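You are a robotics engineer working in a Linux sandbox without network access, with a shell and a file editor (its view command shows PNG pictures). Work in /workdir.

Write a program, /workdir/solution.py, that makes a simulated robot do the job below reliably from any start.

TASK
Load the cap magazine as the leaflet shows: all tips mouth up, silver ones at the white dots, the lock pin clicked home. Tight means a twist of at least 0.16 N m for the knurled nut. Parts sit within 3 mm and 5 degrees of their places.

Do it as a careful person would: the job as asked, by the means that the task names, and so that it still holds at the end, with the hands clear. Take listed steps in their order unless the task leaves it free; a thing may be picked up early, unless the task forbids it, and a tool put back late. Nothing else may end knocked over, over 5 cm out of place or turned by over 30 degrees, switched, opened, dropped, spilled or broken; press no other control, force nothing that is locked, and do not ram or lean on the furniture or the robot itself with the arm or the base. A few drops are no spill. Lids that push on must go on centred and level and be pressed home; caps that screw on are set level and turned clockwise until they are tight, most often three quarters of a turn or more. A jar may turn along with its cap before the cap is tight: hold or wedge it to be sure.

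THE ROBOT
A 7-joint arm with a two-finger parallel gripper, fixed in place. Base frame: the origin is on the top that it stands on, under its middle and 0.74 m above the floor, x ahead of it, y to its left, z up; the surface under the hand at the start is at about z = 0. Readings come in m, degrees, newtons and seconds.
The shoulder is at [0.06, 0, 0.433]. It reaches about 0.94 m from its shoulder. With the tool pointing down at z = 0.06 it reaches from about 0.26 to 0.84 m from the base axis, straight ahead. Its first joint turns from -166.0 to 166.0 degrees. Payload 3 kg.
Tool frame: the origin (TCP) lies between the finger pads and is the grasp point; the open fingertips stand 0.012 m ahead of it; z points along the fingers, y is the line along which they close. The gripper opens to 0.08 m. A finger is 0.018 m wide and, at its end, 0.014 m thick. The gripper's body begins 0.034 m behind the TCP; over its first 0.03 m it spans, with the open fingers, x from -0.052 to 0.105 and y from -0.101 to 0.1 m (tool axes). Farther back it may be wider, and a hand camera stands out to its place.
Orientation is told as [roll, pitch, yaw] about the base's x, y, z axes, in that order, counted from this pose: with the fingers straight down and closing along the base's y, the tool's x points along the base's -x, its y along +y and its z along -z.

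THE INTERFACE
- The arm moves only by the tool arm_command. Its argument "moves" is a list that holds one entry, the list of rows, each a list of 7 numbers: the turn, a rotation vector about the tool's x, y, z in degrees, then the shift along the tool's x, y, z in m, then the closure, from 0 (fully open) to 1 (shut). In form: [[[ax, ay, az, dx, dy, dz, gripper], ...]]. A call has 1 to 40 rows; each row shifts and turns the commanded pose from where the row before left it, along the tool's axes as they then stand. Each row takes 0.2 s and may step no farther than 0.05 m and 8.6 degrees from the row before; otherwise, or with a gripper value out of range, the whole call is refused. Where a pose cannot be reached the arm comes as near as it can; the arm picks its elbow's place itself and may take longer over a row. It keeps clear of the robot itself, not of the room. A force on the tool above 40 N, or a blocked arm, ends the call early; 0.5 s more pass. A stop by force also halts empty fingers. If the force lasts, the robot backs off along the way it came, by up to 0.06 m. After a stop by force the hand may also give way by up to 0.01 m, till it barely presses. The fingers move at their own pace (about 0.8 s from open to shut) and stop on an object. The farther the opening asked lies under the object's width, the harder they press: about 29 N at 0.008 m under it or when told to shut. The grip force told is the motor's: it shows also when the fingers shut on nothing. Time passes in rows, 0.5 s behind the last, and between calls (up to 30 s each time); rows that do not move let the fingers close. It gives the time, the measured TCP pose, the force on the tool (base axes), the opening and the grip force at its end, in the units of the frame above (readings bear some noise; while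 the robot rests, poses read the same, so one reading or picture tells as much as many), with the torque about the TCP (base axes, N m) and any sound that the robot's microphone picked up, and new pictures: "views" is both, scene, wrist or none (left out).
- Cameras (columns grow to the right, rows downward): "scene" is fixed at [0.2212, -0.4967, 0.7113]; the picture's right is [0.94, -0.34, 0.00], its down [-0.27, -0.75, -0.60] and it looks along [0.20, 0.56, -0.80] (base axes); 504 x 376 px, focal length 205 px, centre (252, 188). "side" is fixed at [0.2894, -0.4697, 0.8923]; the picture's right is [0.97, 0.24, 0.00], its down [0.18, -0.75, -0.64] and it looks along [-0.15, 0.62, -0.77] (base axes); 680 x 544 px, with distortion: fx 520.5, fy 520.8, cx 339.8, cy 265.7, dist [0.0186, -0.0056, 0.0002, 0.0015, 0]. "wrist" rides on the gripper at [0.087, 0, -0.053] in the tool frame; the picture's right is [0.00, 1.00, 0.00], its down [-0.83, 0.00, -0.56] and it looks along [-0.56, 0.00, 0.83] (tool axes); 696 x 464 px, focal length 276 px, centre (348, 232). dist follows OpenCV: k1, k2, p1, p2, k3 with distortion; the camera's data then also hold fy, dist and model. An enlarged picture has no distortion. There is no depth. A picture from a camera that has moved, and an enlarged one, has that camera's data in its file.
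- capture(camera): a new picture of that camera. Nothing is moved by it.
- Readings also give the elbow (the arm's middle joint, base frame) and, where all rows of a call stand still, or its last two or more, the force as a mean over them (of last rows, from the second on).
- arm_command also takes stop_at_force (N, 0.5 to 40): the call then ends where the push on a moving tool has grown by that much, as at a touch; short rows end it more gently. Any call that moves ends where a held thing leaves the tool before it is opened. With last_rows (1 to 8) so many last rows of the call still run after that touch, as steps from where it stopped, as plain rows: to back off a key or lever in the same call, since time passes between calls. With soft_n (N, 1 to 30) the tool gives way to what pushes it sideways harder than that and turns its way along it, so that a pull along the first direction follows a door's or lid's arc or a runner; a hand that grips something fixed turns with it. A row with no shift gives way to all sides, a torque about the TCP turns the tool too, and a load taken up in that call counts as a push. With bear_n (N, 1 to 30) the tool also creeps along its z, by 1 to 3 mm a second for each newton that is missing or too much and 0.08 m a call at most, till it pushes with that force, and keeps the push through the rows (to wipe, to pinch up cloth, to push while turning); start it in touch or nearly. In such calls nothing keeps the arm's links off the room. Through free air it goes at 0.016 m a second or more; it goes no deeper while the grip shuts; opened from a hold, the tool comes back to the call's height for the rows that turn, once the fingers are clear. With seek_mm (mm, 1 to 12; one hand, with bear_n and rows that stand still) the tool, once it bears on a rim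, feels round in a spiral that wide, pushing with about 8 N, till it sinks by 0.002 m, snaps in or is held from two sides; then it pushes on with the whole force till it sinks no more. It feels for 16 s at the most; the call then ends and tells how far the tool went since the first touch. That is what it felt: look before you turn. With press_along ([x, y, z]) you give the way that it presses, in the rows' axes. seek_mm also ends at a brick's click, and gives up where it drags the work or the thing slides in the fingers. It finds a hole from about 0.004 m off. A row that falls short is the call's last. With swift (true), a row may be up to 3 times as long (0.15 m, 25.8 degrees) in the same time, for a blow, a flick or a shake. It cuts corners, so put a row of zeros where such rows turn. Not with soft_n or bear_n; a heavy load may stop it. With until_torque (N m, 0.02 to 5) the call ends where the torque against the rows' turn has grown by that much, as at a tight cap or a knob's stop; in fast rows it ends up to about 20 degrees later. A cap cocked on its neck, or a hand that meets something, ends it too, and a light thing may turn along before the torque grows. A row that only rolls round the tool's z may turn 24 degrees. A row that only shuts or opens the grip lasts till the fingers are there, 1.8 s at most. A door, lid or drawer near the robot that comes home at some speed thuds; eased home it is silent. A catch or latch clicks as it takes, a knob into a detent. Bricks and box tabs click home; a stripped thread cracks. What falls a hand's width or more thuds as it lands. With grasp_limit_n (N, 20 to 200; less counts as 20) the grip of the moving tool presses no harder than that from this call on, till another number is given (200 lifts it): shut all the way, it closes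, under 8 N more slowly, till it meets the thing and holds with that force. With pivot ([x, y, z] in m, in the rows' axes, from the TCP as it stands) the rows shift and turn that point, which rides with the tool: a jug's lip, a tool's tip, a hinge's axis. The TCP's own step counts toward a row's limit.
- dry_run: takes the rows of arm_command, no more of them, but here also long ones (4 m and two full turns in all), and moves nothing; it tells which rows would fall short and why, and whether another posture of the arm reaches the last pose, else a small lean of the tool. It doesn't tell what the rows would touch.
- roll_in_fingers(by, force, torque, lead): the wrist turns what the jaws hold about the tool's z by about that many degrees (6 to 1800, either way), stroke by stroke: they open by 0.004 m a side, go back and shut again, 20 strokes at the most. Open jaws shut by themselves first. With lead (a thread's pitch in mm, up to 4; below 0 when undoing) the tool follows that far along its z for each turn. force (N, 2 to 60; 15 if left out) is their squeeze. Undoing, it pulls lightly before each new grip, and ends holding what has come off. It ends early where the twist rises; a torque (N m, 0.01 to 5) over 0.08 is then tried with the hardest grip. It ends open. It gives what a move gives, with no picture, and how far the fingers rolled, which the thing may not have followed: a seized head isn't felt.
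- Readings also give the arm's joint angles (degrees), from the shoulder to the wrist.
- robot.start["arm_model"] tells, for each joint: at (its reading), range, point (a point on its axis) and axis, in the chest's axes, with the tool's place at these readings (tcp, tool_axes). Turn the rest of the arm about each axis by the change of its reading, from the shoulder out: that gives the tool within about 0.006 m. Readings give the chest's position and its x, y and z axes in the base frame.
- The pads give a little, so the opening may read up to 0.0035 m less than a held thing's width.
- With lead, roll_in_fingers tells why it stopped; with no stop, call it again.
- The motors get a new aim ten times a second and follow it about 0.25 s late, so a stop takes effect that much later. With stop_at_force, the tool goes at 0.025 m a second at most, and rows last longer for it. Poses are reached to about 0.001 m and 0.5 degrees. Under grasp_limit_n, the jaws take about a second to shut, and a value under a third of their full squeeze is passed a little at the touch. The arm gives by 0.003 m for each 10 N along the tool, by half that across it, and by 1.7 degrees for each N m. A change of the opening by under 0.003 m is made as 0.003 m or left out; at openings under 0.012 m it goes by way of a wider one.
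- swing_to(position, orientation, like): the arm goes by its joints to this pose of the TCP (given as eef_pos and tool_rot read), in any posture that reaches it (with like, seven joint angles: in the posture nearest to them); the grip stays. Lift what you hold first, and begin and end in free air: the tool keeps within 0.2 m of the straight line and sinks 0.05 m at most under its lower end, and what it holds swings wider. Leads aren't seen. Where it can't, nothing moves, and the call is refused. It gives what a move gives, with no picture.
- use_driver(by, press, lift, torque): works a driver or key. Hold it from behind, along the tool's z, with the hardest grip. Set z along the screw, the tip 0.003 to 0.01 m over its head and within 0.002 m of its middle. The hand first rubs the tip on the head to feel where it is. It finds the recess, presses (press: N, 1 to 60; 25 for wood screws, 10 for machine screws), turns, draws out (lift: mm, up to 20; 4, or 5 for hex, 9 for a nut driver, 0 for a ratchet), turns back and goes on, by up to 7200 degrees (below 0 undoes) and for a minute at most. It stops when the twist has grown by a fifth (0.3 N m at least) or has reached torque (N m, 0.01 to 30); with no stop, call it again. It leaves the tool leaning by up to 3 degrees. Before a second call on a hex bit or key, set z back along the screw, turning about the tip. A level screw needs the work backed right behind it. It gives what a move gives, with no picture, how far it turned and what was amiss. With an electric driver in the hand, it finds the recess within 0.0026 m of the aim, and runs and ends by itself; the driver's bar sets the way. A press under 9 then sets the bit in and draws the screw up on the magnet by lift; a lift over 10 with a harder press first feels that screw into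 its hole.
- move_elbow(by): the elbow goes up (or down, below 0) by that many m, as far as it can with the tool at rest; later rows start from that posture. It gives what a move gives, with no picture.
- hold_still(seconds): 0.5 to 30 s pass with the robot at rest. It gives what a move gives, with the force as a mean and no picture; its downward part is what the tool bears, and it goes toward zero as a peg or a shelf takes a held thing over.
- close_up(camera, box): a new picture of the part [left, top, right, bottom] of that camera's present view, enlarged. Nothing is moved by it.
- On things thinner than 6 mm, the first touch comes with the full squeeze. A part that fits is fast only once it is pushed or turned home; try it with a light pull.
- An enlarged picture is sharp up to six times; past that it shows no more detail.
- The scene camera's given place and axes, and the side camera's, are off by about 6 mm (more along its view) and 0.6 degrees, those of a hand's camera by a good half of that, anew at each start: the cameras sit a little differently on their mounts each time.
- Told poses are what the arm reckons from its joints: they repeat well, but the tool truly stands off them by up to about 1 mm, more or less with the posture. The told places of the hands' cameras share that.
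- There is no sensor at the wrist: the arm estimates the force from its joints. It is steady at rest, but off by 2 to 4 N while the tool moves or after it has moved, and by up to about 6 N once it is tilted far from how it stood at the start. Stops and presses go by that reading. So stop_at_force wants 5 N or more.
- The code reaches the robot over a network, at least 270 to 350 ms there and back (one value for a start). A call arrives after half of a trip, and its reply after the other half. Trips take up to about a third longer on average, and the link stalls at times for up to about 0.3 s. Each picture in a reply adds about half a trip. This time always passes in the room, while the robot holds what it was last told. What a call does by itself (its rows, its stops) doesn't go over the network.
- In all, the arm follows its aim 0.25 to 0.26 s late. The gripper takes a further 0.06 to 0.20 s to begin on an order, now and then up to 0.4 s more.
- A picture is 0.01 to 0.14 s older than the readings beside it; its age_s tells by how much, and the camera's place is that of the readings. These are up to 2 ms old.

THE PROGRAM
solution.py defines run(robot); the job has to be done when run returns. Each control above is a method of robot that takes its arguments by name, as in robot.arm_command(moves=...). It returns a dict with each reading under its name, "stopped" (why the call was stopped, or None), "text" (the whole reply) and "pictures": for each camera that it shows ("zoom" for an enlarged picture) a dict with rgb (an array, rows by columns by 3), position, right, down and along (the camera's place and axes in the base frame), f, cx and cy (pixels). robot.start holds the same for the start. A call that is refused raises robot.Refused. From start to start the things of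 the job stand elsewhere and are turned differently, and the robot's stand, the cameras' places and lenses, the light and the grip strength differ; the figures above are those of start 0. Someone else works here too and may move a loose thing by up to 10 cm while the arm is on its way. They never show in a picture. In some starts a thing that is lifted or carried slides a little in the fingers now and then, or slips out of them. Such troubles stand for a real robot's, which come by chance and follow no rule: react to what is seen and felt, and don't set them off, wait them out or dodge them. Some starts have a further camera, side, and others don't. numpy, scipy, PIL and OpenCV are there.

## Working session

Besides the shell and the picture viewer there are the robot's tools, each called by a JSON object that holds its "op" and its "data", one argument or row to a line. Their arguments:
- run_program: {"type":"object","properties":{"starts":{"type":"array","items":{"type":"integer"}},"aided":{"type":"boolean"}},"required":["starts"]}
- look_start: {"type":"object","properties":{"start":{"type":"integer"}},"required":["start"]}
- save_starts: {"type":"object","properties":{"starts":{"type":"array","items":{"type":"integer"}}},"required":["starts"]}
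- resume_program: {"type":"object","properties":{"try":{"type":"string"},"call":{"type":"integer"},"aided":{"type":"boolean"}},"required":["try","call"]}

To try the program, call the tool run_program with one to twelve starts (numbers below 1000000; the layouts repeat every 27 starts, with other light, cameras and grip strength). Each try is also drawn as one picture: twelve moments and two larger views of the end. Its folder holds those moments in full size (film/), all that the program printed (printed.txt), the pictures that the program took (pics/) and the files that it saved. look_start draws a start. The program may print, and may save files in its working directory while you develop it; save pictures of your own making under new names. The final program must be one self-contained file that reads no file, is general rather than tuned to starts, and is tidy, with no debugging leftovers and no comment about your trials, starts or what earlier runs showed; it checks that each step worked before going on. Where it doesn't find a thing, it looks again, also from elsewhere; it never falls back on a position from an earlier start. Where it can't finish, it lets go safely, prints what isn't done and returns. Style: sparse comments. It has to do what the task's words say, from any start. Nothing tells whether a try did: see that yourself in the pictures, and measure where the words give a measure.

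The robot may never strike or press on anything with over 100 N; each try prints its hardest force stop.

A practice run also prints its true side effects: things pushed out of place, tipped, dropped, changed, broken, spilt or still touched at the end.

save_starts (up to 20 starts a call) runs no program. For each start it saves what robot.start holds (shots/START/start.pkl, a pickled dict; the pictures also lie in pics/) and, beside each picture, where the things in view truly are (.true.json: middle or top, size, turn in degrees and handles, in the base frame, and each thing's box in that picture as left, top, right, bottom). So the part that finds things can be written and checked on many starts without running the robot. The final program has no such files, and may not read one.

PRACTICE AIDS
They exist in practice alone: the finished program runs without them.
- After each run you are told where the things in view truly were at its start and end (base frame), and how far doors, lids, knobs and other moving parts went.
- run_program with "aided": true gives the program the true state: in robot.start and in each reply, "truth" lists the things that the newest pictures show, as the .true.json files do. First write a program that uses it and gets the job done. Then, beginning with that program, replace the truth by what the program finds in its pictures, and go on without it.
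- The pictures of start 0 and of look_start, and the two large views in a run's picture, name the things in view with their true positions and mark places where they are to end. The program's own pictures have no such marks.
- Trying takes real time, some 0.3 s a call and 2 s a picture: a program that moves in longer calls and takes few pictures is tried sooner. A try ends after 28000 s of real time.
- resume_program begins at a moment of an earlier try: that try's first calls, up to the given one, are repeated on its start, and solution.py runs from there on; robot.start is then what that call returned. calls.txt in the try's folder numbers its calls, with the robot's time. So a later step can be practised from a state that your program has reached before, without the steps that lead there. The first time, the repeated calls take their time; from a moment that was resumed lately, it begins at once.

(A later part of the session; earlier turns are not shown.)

{"op": "run_program", "data": {
  "starts": [5,24,0,1,2,6,9,11],
  "aided": true
}}

```text
start 5: the program ran to its end; ended at 1704 s after 956 calls; force stops 1, the hardest at 40 N; side effects: none; picture: runs/031_start5/film.png
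truly, at the start (base frame, m): pocket wheel middle [0.29, 0.481, 0.013], turned -147.0 degrees; copper tip middle [0.14, 0.566, 0.012], turned 143.0 degrees; copper tip middle [0.074, 0.606, 0.012], turned -144.0 degrees; copper tip middle [0.26, 0.6, 0.016], turned -90.0 degrees; copper tip middle [0.424, 0.534, 0.012], turned 68.0 degrees; copper tip middle [0.428, 0.603, 0.012], turned 46.0 degrees; copper tip middle [0.491, 0.576, 0.012], turned -66.0 degrees; silver tip middle [0.174, -0.01, 0.012], turned 104.0 degrees; silver tip middle [0.322, -0.016, 0.012], turned -92.0 degrees; silver tip middle [0.364, -0.041, 0.012], turned 74.0 degrees; silver tip middle [0.421, -0.003, 0.012], turned 74.0 degrees; drum cover middle [0.237, 0.105, 0.009], turned -160.0 degrees; knurled nut middle [0.383, 0.314, 0.008], turned -29.0 degrees; lock pin middle [0.361, 0.069, 0.008], turned 82.0 degrees; copper tip block middle [0.26, 0.62, 0.008], turned -90.0 degrees
truly, at the end (base frame, m): pocket wheel middle [0.275, 0.3, 0.039], turned -89.0 degrees; copper tip middle [0.313, 0.272, 0.038], turned 52.0 degrees; copper tip middle [0.237, 0.326, 0.038], turned -94.0 degrees; copper tip middle [0.26, 0.344, 0.038], turned 160.0 degrees; copper tip middle [0.322, 0.3, 0.038], turned 148.0 degrees; copper tip middle [0.237, 0.271, 0.038], turned -133.0 degrees; copper tip middle [0.261, 0.254, 0.038], turned -65.0 degrees; silver tip middle [0.228, 0.299, 0.038], turned -66.0 degrees; silver tip middle [0.289, 0.344, 0.038], turned -172.0 degrees; silver tip middle [0.312, 0.328, 0.038], turned 74.0 degrees; silver tip middle [0.29, 0.255, 0.038], turned 103.0 degrees; drum cover middle [0.275, 0.286, 0.06], turned -90.0 degrees; knurled nut middle [0.275, 0.3, 0.077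], turned -27.0 degrees; lock pin middle [0.361, 0.069, 0.008], turned 82.0 degrees
Stopped: no nut can be taken

start 24: the program ran to its end; ended at 1136 s after 798 calls; force stops 0; side effects: none; picture: runs/031_start24/film.png
truly, at the start (base frame, m): pocket wheel middle [0.221, 0.562, 0.013], turned -156.0 degrees; copper tip middle [0.059, 0.596, 0.012], turned 69.0 degrees; copper tip middle [0.058, 0.733, 0.012], turned 163.0 degrees; copper tip middle [0.346, 0.632, 0.012], turned 174.0 degrees; copper tip middle [0.144, 0.746, 0.012], turned 90.0 degrees; copper tip middle [0.463, 0.611, 0.012], turned -55.0 degrees; copper tip middle [0.212, 0.787, 0.012], turned 66.0 degrees; silver tip middle [0.26, 0.008, 0.012], turned 40.0 degrees; silver tip middle [0.24, 0.1, 0.016], turned -90.0 degrees; silver tip middle [0.436, 0.083, 0.012], turned 22.0 degrees; silver tip middle [0.365, 0.144, 0.012], turned 87.0 degrees; drum cover middle [0.212, 0.211, 0.009], turned -157.0 degrees; knurled nut middle [0.383, 0.551, 0.008], turned -169.0 degrees; lock pin middle [0.38, 0.297, 0.008], turned 25.0 degrees; pin block middle [0.36, 0.23, 0.011], turned -90.0 degrees; leaflet middle [0.555, 0.336, 0.133], turned -80.0 degrees
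truly, at the end (base frame, m): pocket wheel middle [0.275, 0.4, 0.039], turned -91.0 degrees; copper tip middle [0.312, 0.372, 0.038], turned 73.0 degrees; copper tip middle [0.26, 0.445, 0.038], turned 44.0 degrees; copper tip middle [0.321, 0.399, 0.038], turned -116.0 degrees; copper tip middle [0.259, 0.355, 0.038], turned -75.0 degrees; copper tip middle [0.237, 0.428, 0.038], turned 35.0 degrees; copper tip middle [0.236, 0.373, 0.038], turned 67.0 degrees; silver tip middle [0.227, 0.4, 0.038], turned -26.0 degrees; silver tip middle [0.289, 0.445, 0.038], turned -180.0 degrees; silver tip middle [0.313, 0.427, 0.038], turned 21.0 degrees; silver tip middle [0.289, 0.355, 0.038], turned 117.0 degrees; drum cover middle [0.224, 0.21, 0.009], turned -160.0 degrees; knurled nut middle [0.383, 0.551, 0.008], turned -169.0 degrees; lock pin middle [0.38, 0.297, 0.008], turned 25.0 degrees; pin block middle [0.36, 0.23, 0.011], turned -90.0 degrees; coated tip block middle [0.26, 0.08, 0.008], turned -90.0 degrees
Stopped: the cover has shifted

start 0: the program ran to its end; ended at 1203 s after 888 calls; force stops 0; side effects: none; picture: runs/031_start0/film.png
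truly, at the start (base frame, m): pocket wheel middle [0.132, 0.306, 0.013], turned -45.0 degrees; copper tip middle [0.204, 0.45, 0.012], turned 34.0 degrees; copper tip middle [0.319, 0.648, 0.012], turned -71.0 degrees; copper tip middle [0.264, 0.512, 0.016], turned -94.0 degrees; copper tip middle [0.266, 0.552, 0.016], turned -94.0 degrees; copper tip middle [0.303, 0.509, 0.016], turned -94.0 degrees; copper tip middle [0.215, 0.664, 0.012], turned 104.0 degrees; silver tip middle [0.158, -0.121, 0.012], turned 87.0 degrees; silver tip middle [0.113, -0.149, 0.012], turned 6.0 degrees; silver tip middle [0.224, -0.204, 0.012], turned 5.0 degrees; silver tip middle [0.419, -0.07, 0.012], turned -32.0 degrees; drum cover middle [0.237, 0.005, 0.009], turned -160.0 degrees; knurled nut middle [0.466, 0.049, 0.008], turned 4.0 degrees; lock pin middle [0.375, 0.044, 0.008], turned 65.0 degrees; pin block middle [0.369, 0.01, 0.011], turned -75.0 degrees; leaflet middle [0.523, 0.333, 0.133], turned -71.0 degrees
truly, at the end (base frame, m): pocket wheel middle [0.275, 0.2, 0.039], turned -90.0 degrees; copper tip middle [0.314, 0.173, 0.038], turned -46.0 degrees; copper tip middle [0.238, 0.228, 0.038], turned 101.0 degrees; copper tip middle [0.323, 0.2, 0.038], turned -44.0 degrees; copper tip middle [0.261, 0.245, 0.038], turned -33.0 degrees; copper tip middle [0.316, 0.497, 0.027], turned -101.0 degrees; copper tip middle [0.322, 0.632, 0.008], turned 36.0 degrees; silver tip middle [0.228, 0.2, 0.038], turned 63.0 degrees; silver tip middle [0.29, 0.245, 0.038], turned -165.0 degrees; silver tip middle [0.313, 0.228, 0.038], turned 25.0 degrees; silver tip middle [0.29, 0.156, 0.038], turned 168.0 degrees; drum cover middle [0.237, 0.005, 0.009], turned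 -160.0 degrees; knurled nut middle [0.466, 0.049, 0.008], turned 4.0 degrees; lock pin middle [0.375, 0.044, 0.008], turned 65.0 degrees; copper tip block middle [0.265, 0.532, 0.008], turned -94.0 degrees; leaflet middle [0.523, 0.333, 0.133], turned -71.0 degrees
Stopped: the copper tip is no longer where it was

start 1: the program ran to its end; ended at 986 s after 529 calls; force stops 0; side effects: none; picture: runs/031_start1/film.png
truly, at the start (base frame, m): pocket wheel middle [0.405, 0.374, 0.013], turned 170.0 degrees; copper tip middle [0.559, 0.486, 0.012], turned -95.0 degrees; copper tip middle [0.485, 0.487, 0.012], turned 52.0 degrees; copper tip middle [0.573, 0.352, 0.012], turned -121.0 degrees; copper tip middle [0.744, 0.39, 0.016], turned -171.0 degrees; copper tip middle [0.583, 0.416, 0.012], turned -8.0 degrees; copper tip middle [0.75, 0.351, 0.016], turned -171.0 degrees; silver tip middle [0.16, -0.073, 0.012], turned 50.0 degrees; silver tip middle [0.208, -0.028, 0.016], turned -124.0 degrees; silver tip middle [0.246, -0.25, 0.012], turned -111.0 degrees; silver tip middle [0.242, -0.05, 0.016], turned -124.0 degrees; drum cover middle [0.298, 0.071, 0.009], turned 150.0 degrees; knurled nut middle [0.665, 0.25, 0.008], turned -55.0 degrees; lock pin middle [0.373, -0.102, 0.008], turned -104.0 degrees; pin block middle [0.417, -0.021, 0.011], turned -135.0 degrees; leaflet middle [0.671, -0.069, 0.133], turned -124.0 degrees
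truly, at the end (base frame, m): pocket wheel middle [0.477, 0.159, 0.039], turned -135.0 degrees; copper tip middle [0.469, 0.206, 0.038], turned -45.0 degrees; copper tip middle [0.51, 0.127, 0.038], turned 100.0 degrees; copper tip middle [0.485, 0.113, 0.038], turned 158.0 degrees; copper tip middle [0.435, 0.138, 0.038], turned -121.0 degrees; copper tip middle [0.498, 0.202, 0.038], turned 22.0 degrees; copper tip middle [0.43, 0.167, 0.038], turned -102.0 degrees; silver tip middle [0.443, 0.193, 0.038], turned 131.0 degrees; silver tip middle [0.518, 0.181, 0.038], turned -54.0 degrees; silver tip middle [0.456, 0.118, 0.038], turned -50.0 degrees; silver tip middle [0.523, 0.153, 0.038], turned -154.0 degrees; drum cover middle [0.467, 0.149, 0.06], turned -135.0 degrees; knurled nut middle [0.477, 0.159, 0.077], turned -42.0 degrees; lock pin middle [0.421, 0.103, 0.054], turned -93.0 degrees; pin block middle [0.417, -0.021, 0.011], turned -135.0 degrees; leaflet middle [0.671, -0.069, 0.133], turned -124.0 degrees

start 2: the program ran to its end; ended at 645 s after 521 calls; force stops 0; side effects: none; picture: runs/031_start2/film.png
truly, at the start (base frame, m): pocket wheel middle [0.317, 0.459, 0.013], turned -29.0 degrees; copper tip middle [0.116, 0.525, 0.012], turned 22.0 degrees; copper tip middle [0.311, 0.79, 0.012], turned 56.0 degrees; copper tip middle [0.26, 0.6, 0.016], turned -90.0 degrees; copper tip middle [0.321, 0.673, 0.012], turned -55.0 degrees; copper tip middle [0.388, 0.62, 0.012], turned -59.0 degrees; copper tip middle [0.321, 0.724, 0.012], turned 123.0 degrees; silver tip middle [0.251, -0.144, 0.012], turned 155.0 degrees; silver tip middle [0.32, -0.047, 0.012], turned -122.0 degrees; silver tip middle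 [0.366, 0.006, 0.012], turned -102.0 degrees; drum cover middle [0.237, 0.105, 0.009], turned -160.0 degrees; knurled nut middle [0.488, 0.537, 0.008], turned 36.0 degrees; lock pin middle [0.39, 0.204, 0.008], turned 56.0 degrees; leaflet middle [0.534, 0.187, 0.133], turned -94.0 degrees; pin block middle [0.36, 0.13, 0.011], turned -90.0 degrees
truly, at the end (base frame, m): pocket wheel middle [0.275, 0.3, 0.039], turned -91.0 degrees; copper tip middle [0.116, 0.525, 0.012], turned 22.0 degrees; copper tip middle [0.311, 0.79, 0.012], turned 56.0 degrees; copper tip middle [0.26, 0.6, 0.016], turned -90.0 degrees; copper tip middle [0.321, 0.673, 0.012], turned -55.0 degrees; copper tip middle [0.388, 0.62, 0.012], turned -59.0 degrees; copper tip middle [0.321, 0.724, 0.012], turned 123.0 degrees; silver tip middle [0.29, 0.344, 0.038], turned 55.0 degrees; silver tip middle [0.159, -0.07, 0.012], turned -164.0 degrees; silver tip middle [0.313, 0.327, 0.038], turned 168.0 degrees; silver tip middle [0.289, 0.255, 0.038], turned 6.0 degrees; drum cover middle [0.237, 0.105, 0.009], turned -160.0 degrees; knurled nut middle [0.488, 0.537, 0.008], turned 36.0 degrees; lock pin middle [0.39, 0.204, 0.008], turned 56.0 degrees
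Stopped: no silver tip can be taken

start 6: the program ran to its end; ended at 572 s after 498 calls; force stops 0; side effects: none; picture: runs/031_start6/film.png
truly, at the start (base frame, m): pocket wheel middle [0.036, 0.325, 0.013], turned -84.0 degrees; copper tip middle [0.046, 0.509, 0.012], turned -120.0 degrees; copper tip middle [0.086, 0.57, 0.012], turned -16.0 degrees; copper tip middle [0.198, 0.526, 0.012], turned 131.0 degrees; copper tip middle [0.225, 0.706, 0.012], turned 174.0 degrees; copper tip middle [0.373, 0.591, 0.016], turned -74.0 degrees; copper tip middle [0.426, 0.615, 0.012], turned 105.0 degrees; silver tip middle [0.162, -0.079, 0.016], turned -87.0 degrees; silver tip middle [0.16, -0.039, 0.016], turned -87.0 degrees; silver tip middle [0.373, 0.008, 0.012], turned 119.0 degrees; silver tip middle [0.2, -0.036, 0.016], turned -87.0 degrees; drum cover middle [0.235, 0.105, 0.009], turned -162.0 degrees; knurled nut middle [0.423, 0.24, 0.008], turned 167.0 degrees; lock pin middle [0.385, 0.187, 0.008], turned -129.0 degrees
truly, at the end (base frame, m): pocket wheel middle [0.275, 0.3, 0.039], turned -90.0 degrees; copper tip middle [0.046, 0.509, 0.012], turned -120.0 degrees; copper tip middle [0.086, 0.57, 0.012], turned -16.0 degrees; copper tip middle [0.198, 0.526, 0.012], turned 131.0 degrees; copper tip middle [0.225, 0.706, 0.012], turned 174.0 degrees; copper tip middle [0.373, 0.591, 0.016], turned -74.0 degrees; copper tip middle [0.426, 0.615, 0.012], turned 105.0 degrees; silver tip middle [0.289, 0.344, 0.038], turned 19.0 degrees; silver tip middle [0.16, -0.039, 0.016], turned -86.0 degrees; silver tip middle [0.29, 0.255, 0.038], turned -161.0 degrees; silver tip middle [0.313, 0.327, 0.038], turned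 -26.0 degrees; drum cover middle [0.235, 0.105, 0.009], turned -162.0 degrees; knurled nut middle [0.423, 0.24, 0.008], turned 167.0 degrees; lock pin middle [0.385, 0.187, 0.008], turned -129.0 degrees
Stopped: no silver tip can be taken

start 9: the program ran to its end; ended at 1226 s after 912 calls; force stops 0; side effects: none; picture: runs/031_start9/film.png
truly, at the start (base frame, m): pocket wheel middle [0.391, 0.517, 0.013], turned -91.0 degrees; copper tip middle [0.071, 0.503, 0.012], turned -36.0 degrees; copper tip middle [0.286, 0.753, 0.012], turned -56.0 degrees; copper tip middle [0.252, 0.607, 0.016], turned -88.0 degrees; copper tip middle [0.175, 0.723, 0.012], turned -18.0 degrees; copper tip middle [0.292, 0.608, 0.016], turned -88.0 degrees; copper tip middle [0.236, 0.502, 0.012], turned 101.0 degrees; silver tip middle [0.37, 0.041, 0.012], turned -4.0 degrees; silver tip middle [0.19, -0.006, 0.016], turned -111.0 degrees; silver tip middle [0.251, -0.111, 0.012], turned 154.0 degrees; silver tip middle [0.309, -0.046, 0.012], turned 52.0 degrees; drum cover middle [0.237, 0.105, 0.009], turned -160.0 degrees; knurled nut middle [0.098, 0.582, 0.008], turned -39.0 degrees; lock pin middle [0.428, 0.066, 0.008], turned -27.0 degrees; pin block middle [0.36, 0.13, 0.011], turned -90.0 degrees; leaflet middle [0.59, 0.256, 0.133], turned -90.0 degrees
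truly, at the end (base frame, m): pocket wheel middle [0.275, 0.3, 0.039], turned -89.0 degrees; copper tip middle [0.314, 0.273, 0.038], turned -66.0 degrees; copper tip middle [0.261, 0.256, 0.038], turned -176.0 degrees; copper tip middle [0.26, 0.344, 0.038], turned -78.0 degrees; copper tip middle [0.238, 0.272, 0.038], turned 152.0 degrees; copper tip middle [0.237, 0.327, 0.038], turned -27.0 degrees; copper tip middle [0.323, 0.301, 0.038], turned 171.0 degrees; silver tip middle [0.291, 0.256, 0.038], turned 66.0 degrees; silver tip middle [0.228, 0.299, 0.038], turned 71.0 degrees; silver tip middle [0.289, 0.345, 0.038], turned -126.0 degrees; silver tip middle [0.313, 0.329, 0.038], turned -170.0 degrees; drum cover middle [0.304, 0.117, 0.023], turned -157.0 degrees; knurled nut middle [0.098, 0.582, 0.008], turned -39.0 degrees; lock pin middle [0.428, 0.066, 0.008], turned -27.0 degrees; pin block middle [0.36, 0.13, 0.011], turned -90.0 degrees; coated tip block middle [0.201, -0.032, 0.008], turned -111.0 degrees
Stopped: the cover is no longer where it was

start 11: the program ran to its end; ended at 1191 s after 695 calls; force stops 0; side effects: none; picture: runs/031_start11/film.png
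truly, at the start (base frame, m): pocket wheel middle [0.853, 0.266, 0.013], turned -139.0 degrees; copper tip middle [0.775, 0.444, 0.012], turned 35.0 degrees; copper tip middle [0.583, 0.513, 0.012], turned 67.0 degrees; copper tip middle [0.679, 0.353, 0.016], turned -129.0 degrees; copper tip middle [0.704, 0.384, 0.016], turned -129.0 degrees; copper tip middle [0.71, 0.328, 0.016], turned -129.0 degrees; copper tip middle [0.735, 0.359, 0.016], turned -129.0 degrees; silver tip middle [0.179, 0.06, 0.012], turned 94.0 degrees; silver tip middle [0.31, -0.06, 0.016], turned -135.0 degrees; silver tip middle [0.369, -0.147, 0.012], turned 37.0 degrees; silver tip middle [0.338, -0.088, 0.016], turned -135.0 degrees; drum cover middle [0.36, 0.067, 0.009], turned 154.0 degrees; knurled nut middle [0.454, 0.235, 0.008], turned -126.0 degrees; lock pin middle [0.427, -0.052, 0.008], turned 8.0 degrees; pin block middle [0.488, -0.021, 0.011], turned -135.0 degrees; leaflet middle [0.701, -0.071, 0.133], turned -135.0 degrees
truly, at the end (base frame, m): pocket wheel middle [0.548, 0.159, 0.039], turned -135.0 degrees; copper tip middle [0.501, 0.166, 0.038], turned 43.0 degrees; copper tip middle [0.506, 0.137, 0.038], turned -62.0 degrees; copper tip middle [0.556, 0.113, 0.038], turned 0.0 degrees; copper tip middle [0.568, 0.201, 0.038], turned 147.0 degrees; copper tip middle [0.581, 0.126, 0.038], turned 99.0 degrees; copper tip middle [0.54, 0.206, 0.038], turned -79.0 degrees; silver tip middle [0.514, 0.192, 0.038], turned -115.0 degrees; silver tip middle [0.589, 0.181, 0.038], turned -75.0 degrees; silver tip middle [0.527, 0.117, 0.038], turned 87.0 degrees; silver tip middle [0.594, 0.152, 0.038], turned -75.0 degrees; drum cover middle [0.538, 0.15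, 0.06], turned -135.0 degrees; knurled nut middle [0.548, 0.159, 0.077], turned -141.0 degrees; lock pin middle [0.491, 0.103, 0.054], turned -61.0 degrees; pin block middle [0.488, -0.021, 0.011], turned -135.0 degrees; leaflet middle [0.701, -0.071, 0.133], turned -135.0 degrees
```

```bash
cd /workdir && python3 dev/sum.py 031 | cut -c1-190
```

```text
== 031_start0 layout 0 END real 751
   57 wheel | posture is [  48.9   34.3   10.5  147.5 -103.     6.1 -119.5]
   92 silver tip | posture is [  31.1   27.9  -10.4  149.  -126.8   -5.8 -121. ]
   122 silver tip | posture is [  11.8   27.2   14.6  152.4  -74.4    6.9 -110.8]
   185 silver tip | TROUBLE in take[192]: the silver tip is no longer where it was
   261 copper tip | posture is [  30.    24.5   14.6  161.4   50.    -6.5 -186.4]
   293 copper tip | posture is [  27.4   25.4   -3.7  155.3  -66.9   -1.2 -179.1]
   350 copper tip | [364] t560.2 [321.4, 495.1, 101.9] F [-3.5, -1.0, 2.6] gap 0.0 stopped: the held thing left the tool; the commanded pose is now the measured one
   350 copper tip | posture is [  58.3   36.7    3.   123.1  -14.5   18.2 -138. ]
   350 copper tip | TROUBLE in install[364]: the arm was stopped on its way
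   434 copper tip | [448] t682.5 [317.5, 633.8, 134.1] F [-0.4, 1.8, 2.3] gap 0.0 stopped: the held thing left the tool; the commanded pose is now the measured one
   434 copper tip | posture is [ 69.2  45.9  -0.4  98.  -19.7  31.1  44.3]
   434 copper tip | TROUBLE in install[448]: the arm was stopped on its way
   485 copper tip | TROUBLE in take[493]: the copper tip is no longer where it was
   539 copper tip | TROUBLE in take[545]: the copper tip is no longer where it was
   590 copper tip | TROUBLE in take[596]: the copper tip is no longer where it was
   635 copper tip | TROUBLE in take[643]: the copper tip is no longer where it was
   682 copper tip | TROUBLE in take[690]: the copper tip is no longer where it was
   729 copper tip | TROUBLE in take[737]: the copper tip is no longer where it was
   775 copper tip | TROUBLE in take[783]: the copper tip is no longer where it was
   822 copper tip | TROUBLE in take[830]: the copper tip is no longer where it was
   876 copper tip | TROUBLE in take[882]: the copper tip is no longer where it was
== 031_start1 layout 1 END real 567
   141 silver tip | posture is [ -13.    35.    -7.9  155.7 -144.8   -0.8  -55. ]
   467 pin | set_down[479] t894.8 real507 pin[420.6, 102.3, 55.0]
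   467 pin | TROUBLE in install[493]: the pin needs another grip
== 031_start2 layout 2 END real 456
   186 silver tip | TROUBLE in install[186]: no silver tip can be taken
   224 silver tip | TROUBLE in install[224]: no silver tip can be taken
   261 silver tip | TROUBLE in install[261]: no silver tip can be taken
   298 silver tip | TROUBLE in install[298]: no silver tip can be taken
   335 silver tip | TROUBLE in install[335]: no silver tip can be taken
   372 silver tip | TROUBLE in install[372]: no silver tip can be taken
   409 silver tip | TROUBLE in install[409]: no silver tip can be taken
   446 silver tip | TROUBLE in install[446]: no silver tip can be taken
   483 silver tip | TROUBLE in install[483]: no silver tip can be taken
   520 silver tip | TROUBLE in install[520]: no silver tip can be taken
== 031_start5 layout 5 END real 865
   344 copper tip | posture is [  52.3   30.3   16.2  143.2  123.4   -9.4 -127.7]
   374 copper tip | hold[387] copper tip moved [0.8, -0.2, -0.2] turned [ 0.   3.5 -0. ] now [0.9, -0.2, 14.0] q0.66/0.70 gap 14.4
   374 copper tip | posture is [ 36.6  24.8   1.4 159.6 -46.8  -3.7 -75.3]
   407 cover | posture is [ 59.7  35.3 -11.7 153.6 140.6  10.8  48.8]
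   455 nut | [499] t1075.1 [275.2, 298.8, 88.3] F [1.7, 2.6, 0.3] gap 30.0 stopped: the force on the tool passed its limit at 40 N (the readings are from after the stop); the commande
   455 nut | TROUBLE in install[502]: the nut does not get tight
   455 nut | missing ['nut'] loose 4 offset [ 2.45  3.44  1.65  0.22 -0.34 -0.08] at [86.8, -0.2, -53.4]
   553 nut | TROUBLE in install[553]: no nut can be taken
   553 nut | missing ['nut'] loose 4 offset [ 2.45  3.44  1.65  0.22 -0.34 -0.08] at [86.8, -0.2, -53.4]
   603 nut | TROUBLE in install[603]: no nut can be taken
   603 nut | missing ['nut'] loose 4 offset [ 2.45  3.44  1.65  0.22 -0.34 -0.08] at [86.8, -0.2, -53.4]
   653 nut | TROUBLE in install[653]: no nut can be taken
   653 nut | missing ['nut'] loose 4 offset [ 2.45  3.44  1.65  0.22 -0.34 -0.08] at [86.8, -0.2, -53.4]
   703 nut | TROUBLE in install[703]: no nut can be taken
   703 nut | missing ['nut'] loose 4 offset [ 2.45  3.44  1.65  0.22 -0.34 -0.08] at [86.8, -0.2, -53.4]
   753 nut | TROUBLE in install[753]: no nut can be taken
   753 nut | missing ['nut'] loose 4 offset [ 2.45  3.44  1.65  0.22 -0.34 -0.08] at [86.8, -0.2, -53.4]
   803 nut | TROUBLE in install[803]: no nut can be taken
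   803 nut | missing ['nut'] loose 4 offset [ 2.45  3.44  1.65  0.22 -0.34 -0.08] at [86.8, -0.2, -53.4]
   853 nut | TROUBLE in install[853]: no nut can be taken
   853 nut | missing ['nut'] loose 4 offset [ 2.45  3.44  1.65  0.22 -0.34 -0.08] at [86.8, -0.2, -53.4]
   903 nut | TROUBLE in install[903]: no nut can be taken
   903 nut | missing ['nut'] loose 4 offset [ 2.45  3.44  1.65  0.22 -0.34 -0.08] at [86.8, -0.2, -53.4]
   953 nut | TROUBLE in install[953]: no nut can be taken
== 031_start6 layout 6 END real 423
   171 silver tip | TROUBLE in install[171]: no silver tip can be taken
   209 silver tip | TROUBLE in install[209]: no silver tip can be taken
   245 silver tip | TROUBLE in install[245]: no silver tip can be taken
   281 silver tip | TROUBLE in install[281]: no silver tip can be taken
   317 silver tip | TROUBLE in install[317]: no silver tip can be taken
   353 silver tip | TROUBLE in install[353]: no silver tip can be taken
   389 silver tip | TROUBLE in install[389]: no silver tip can be taken
   425 silver tip | TROUBLE in install[425]: no silver tip can be taken
   461 silver tip | TROUBLE in install[461]: no silver tip can be taken
   497 silver tip | TROUBLE in install[497]: no silver tip can be taken
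== 031_start9 layout 9 END real 790
   367 copper tip | posture is [ 83.7  28.7 -12.3 161.8  39.3 -11.9  54.1]
   396 cover | posture is [ 60.7  35.4 -12.1 153.4 140.8  10.7  49.3]
   396 cover | hold[422] cover moved [-1.7, 0.4, -0.5] turned [ 0.4  0.  -0.1] now [-1.7, 0.4, 13.9] q0.92/0.92 gap 29.8
   396 cover | [423] t673.6 [321.6, 128.4, 87.7] F [-0.9, 0.6, -0.1] gap 0.0 stopped: the held thing left the tool; the commanded pose is now the measured one
   396 cover | posture is [ 42.6  26.4   0.5 153.8 100.8   0.   74.5]
   396 cover | TROUBLE in install[423]: the arm was stopped on its way
   456 cover | TROUBLE in take[476]: the cover is no longer where it was
   510 cover | TROUBLE in take[530]: the cover is no longer where it was
   564 cover | TROUBLE in take[584]: the cover is no longer where it was
   619 cover | TROUBLE in take[639]: the cover is no longer where it was
   674 cover | TROUBLE in take[694]: the cover is no longer where it was
   728 cover | TROUBLE in take[748]: the cover is no longer where it was
   783 cover | TROUBLE in take[803]: the cover is no longer where it was
   837 cover | TROUBLE in take[857]: the cover is no longer where it was
   891 cover | TROUBLE in take[911]: the cover is no longer where it was
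== 031_start11 layout 11 END real 716
   96 silver tip | posture is [  -7.    34.3   -3.1  145.5   91.     1.8 -120.8]
   96 silver tip | hold[115] silver tip moved [-1.2, 0.0, 2.0] turned [ 0. -2. -0.] now [-1.8, 0.1, 17.0] q0.63/0.72 gap 14.5
   194 silver tip | posture is [  17.5   47.   -11.1  145.6 -144.4  -20.8  -29.2]
   194 silver tip | hold[208] silver tip moved [-0.1, -0.0, -1.8] turned [-0.   0.4  0. ] now [5.6, -0.0, 11.2] q0.71/0.60 gap 14.9
   231 copper tip | [241] t363.4 [583.3, 512.9, 79.0] F [-0.5, 1.1, -0.7] gap 0.0 stopped in row 5: the held thing left the tool; the commanded pose is now the measured one
   231 copper tip | TROUBLE in take[242]: the copper tip slipped out of the fingers
   347 copper tip | [357] t523.7 [704.4, 384.2, 96.0] F [-0.8, 0.9, -0.7] gap 0.0 stopped in row 6: the held thing left the tool; the commanded pose is now the measured one
   347 copper tip | TROUBLE in take[358]: the copper tip slipped out of the fingers
   494 copper tip | hold[510] copper tip moved [0.4, 0.0, -0.1] turned [0.  4.2 0. ] now [1.9, 0.0, 10.8] q0.62/0.69 gap 14.5
   494 copper tip | set_down[510] t736.0 real476 copper tip[507.3, 136.1, 26.0]
   494 copper tip | TROUBLE in install[530]: the copper tip needs another grip
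== 031_start24 layout 24 END real 760
   159 silver tip | TROUBLE in take[166]: the silver tip has shifted
   199 silver tip | TROUBLE in take[206]: the silver tip has shifted
   325 copper tip | TROUBLE in take[331]: the copper tip is no longer where it was
   437 copper tip | set_down[450] t655.5 real408 copper tip[258.6, 354.9, 26.0]
   437 copper tip | TROUBLE in install[463]: the copper tip needs another grip
   463 copper tip | hold[477] copper tip moved [1.2, -0.2, 0.7] turned [-0.   7.5 -0. ] now [2.2, -0.2, 12.5] q0.72/0.92 gap 14.8
   463 copper tip | [479] t731.7 [179.3, 426.7, 117.6] F [0.6, 2.1, 1.1] gap 0.0 heard: thud | stopped: the held thing left the tool; the commanded pose is now the measured one
   463 copper tip | posture is [  78.2   30.5    5.6  129.8  -49.1   52.2 -166.2]
   463 copper tip | TROUBLE in install[479]: the arm was stopped on its way
   515 copper tip | TROUBLE in take[522]: the copper tip has shifted
   522 copper tip | hold[533] copper tip moved [0.6, -0.6, 0.6] turned [-0.   3.5  0. ] now [2.1, -0.6, 12.1] q0.76/0.86 gap 14.6
   522 copper tip | TROUBLE in install[555]: the copper tip is not seen in its place
   594 cover | posture is [  35.9   35.9    2.8  145.8 -133.8    2.1   -7.9]
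   594 cover | TROUBLE in take[615]: the cover has shifted
   615 cover | posture is [  37.7   36.     1.2  144.8 -134.2    1.   -17.1]
   615 cover | [640] t944.5 [257.9, 217.9, 65.2] F [-1.1, 4.0, -1.4] gap 0.0 stopped in row 6: the held thing left the tool; the commanded pose is now the measured one
   615 cover | TROUBLE in take[641]: the cover slipped out of the fingers
   677 cover | posture is [  36.5   36.     1.   144.7 -134.4    1.1  -18. ]
   677 cover | TROUBLE in take[698]: the cover has shifted
   698 cover | posture is [ 61.3  36.5   1.2 143.1 135.4  -0.7  66.8]
   698 cover | TROUBLE in take[719]: the cover has shifted
   755 cover | posture is [  36.6   36.     0.7  144.6 -134.2    0.6  -18.7]
   755 cover | TROUBLE in take[776]: the cover has shifted
   776 cover | posture is [ 61.2  36.5   0.7 142.8 138.3  -0.6  63.5]
   776 cover | TROUBLE in take[797]: the cover has shifted
```

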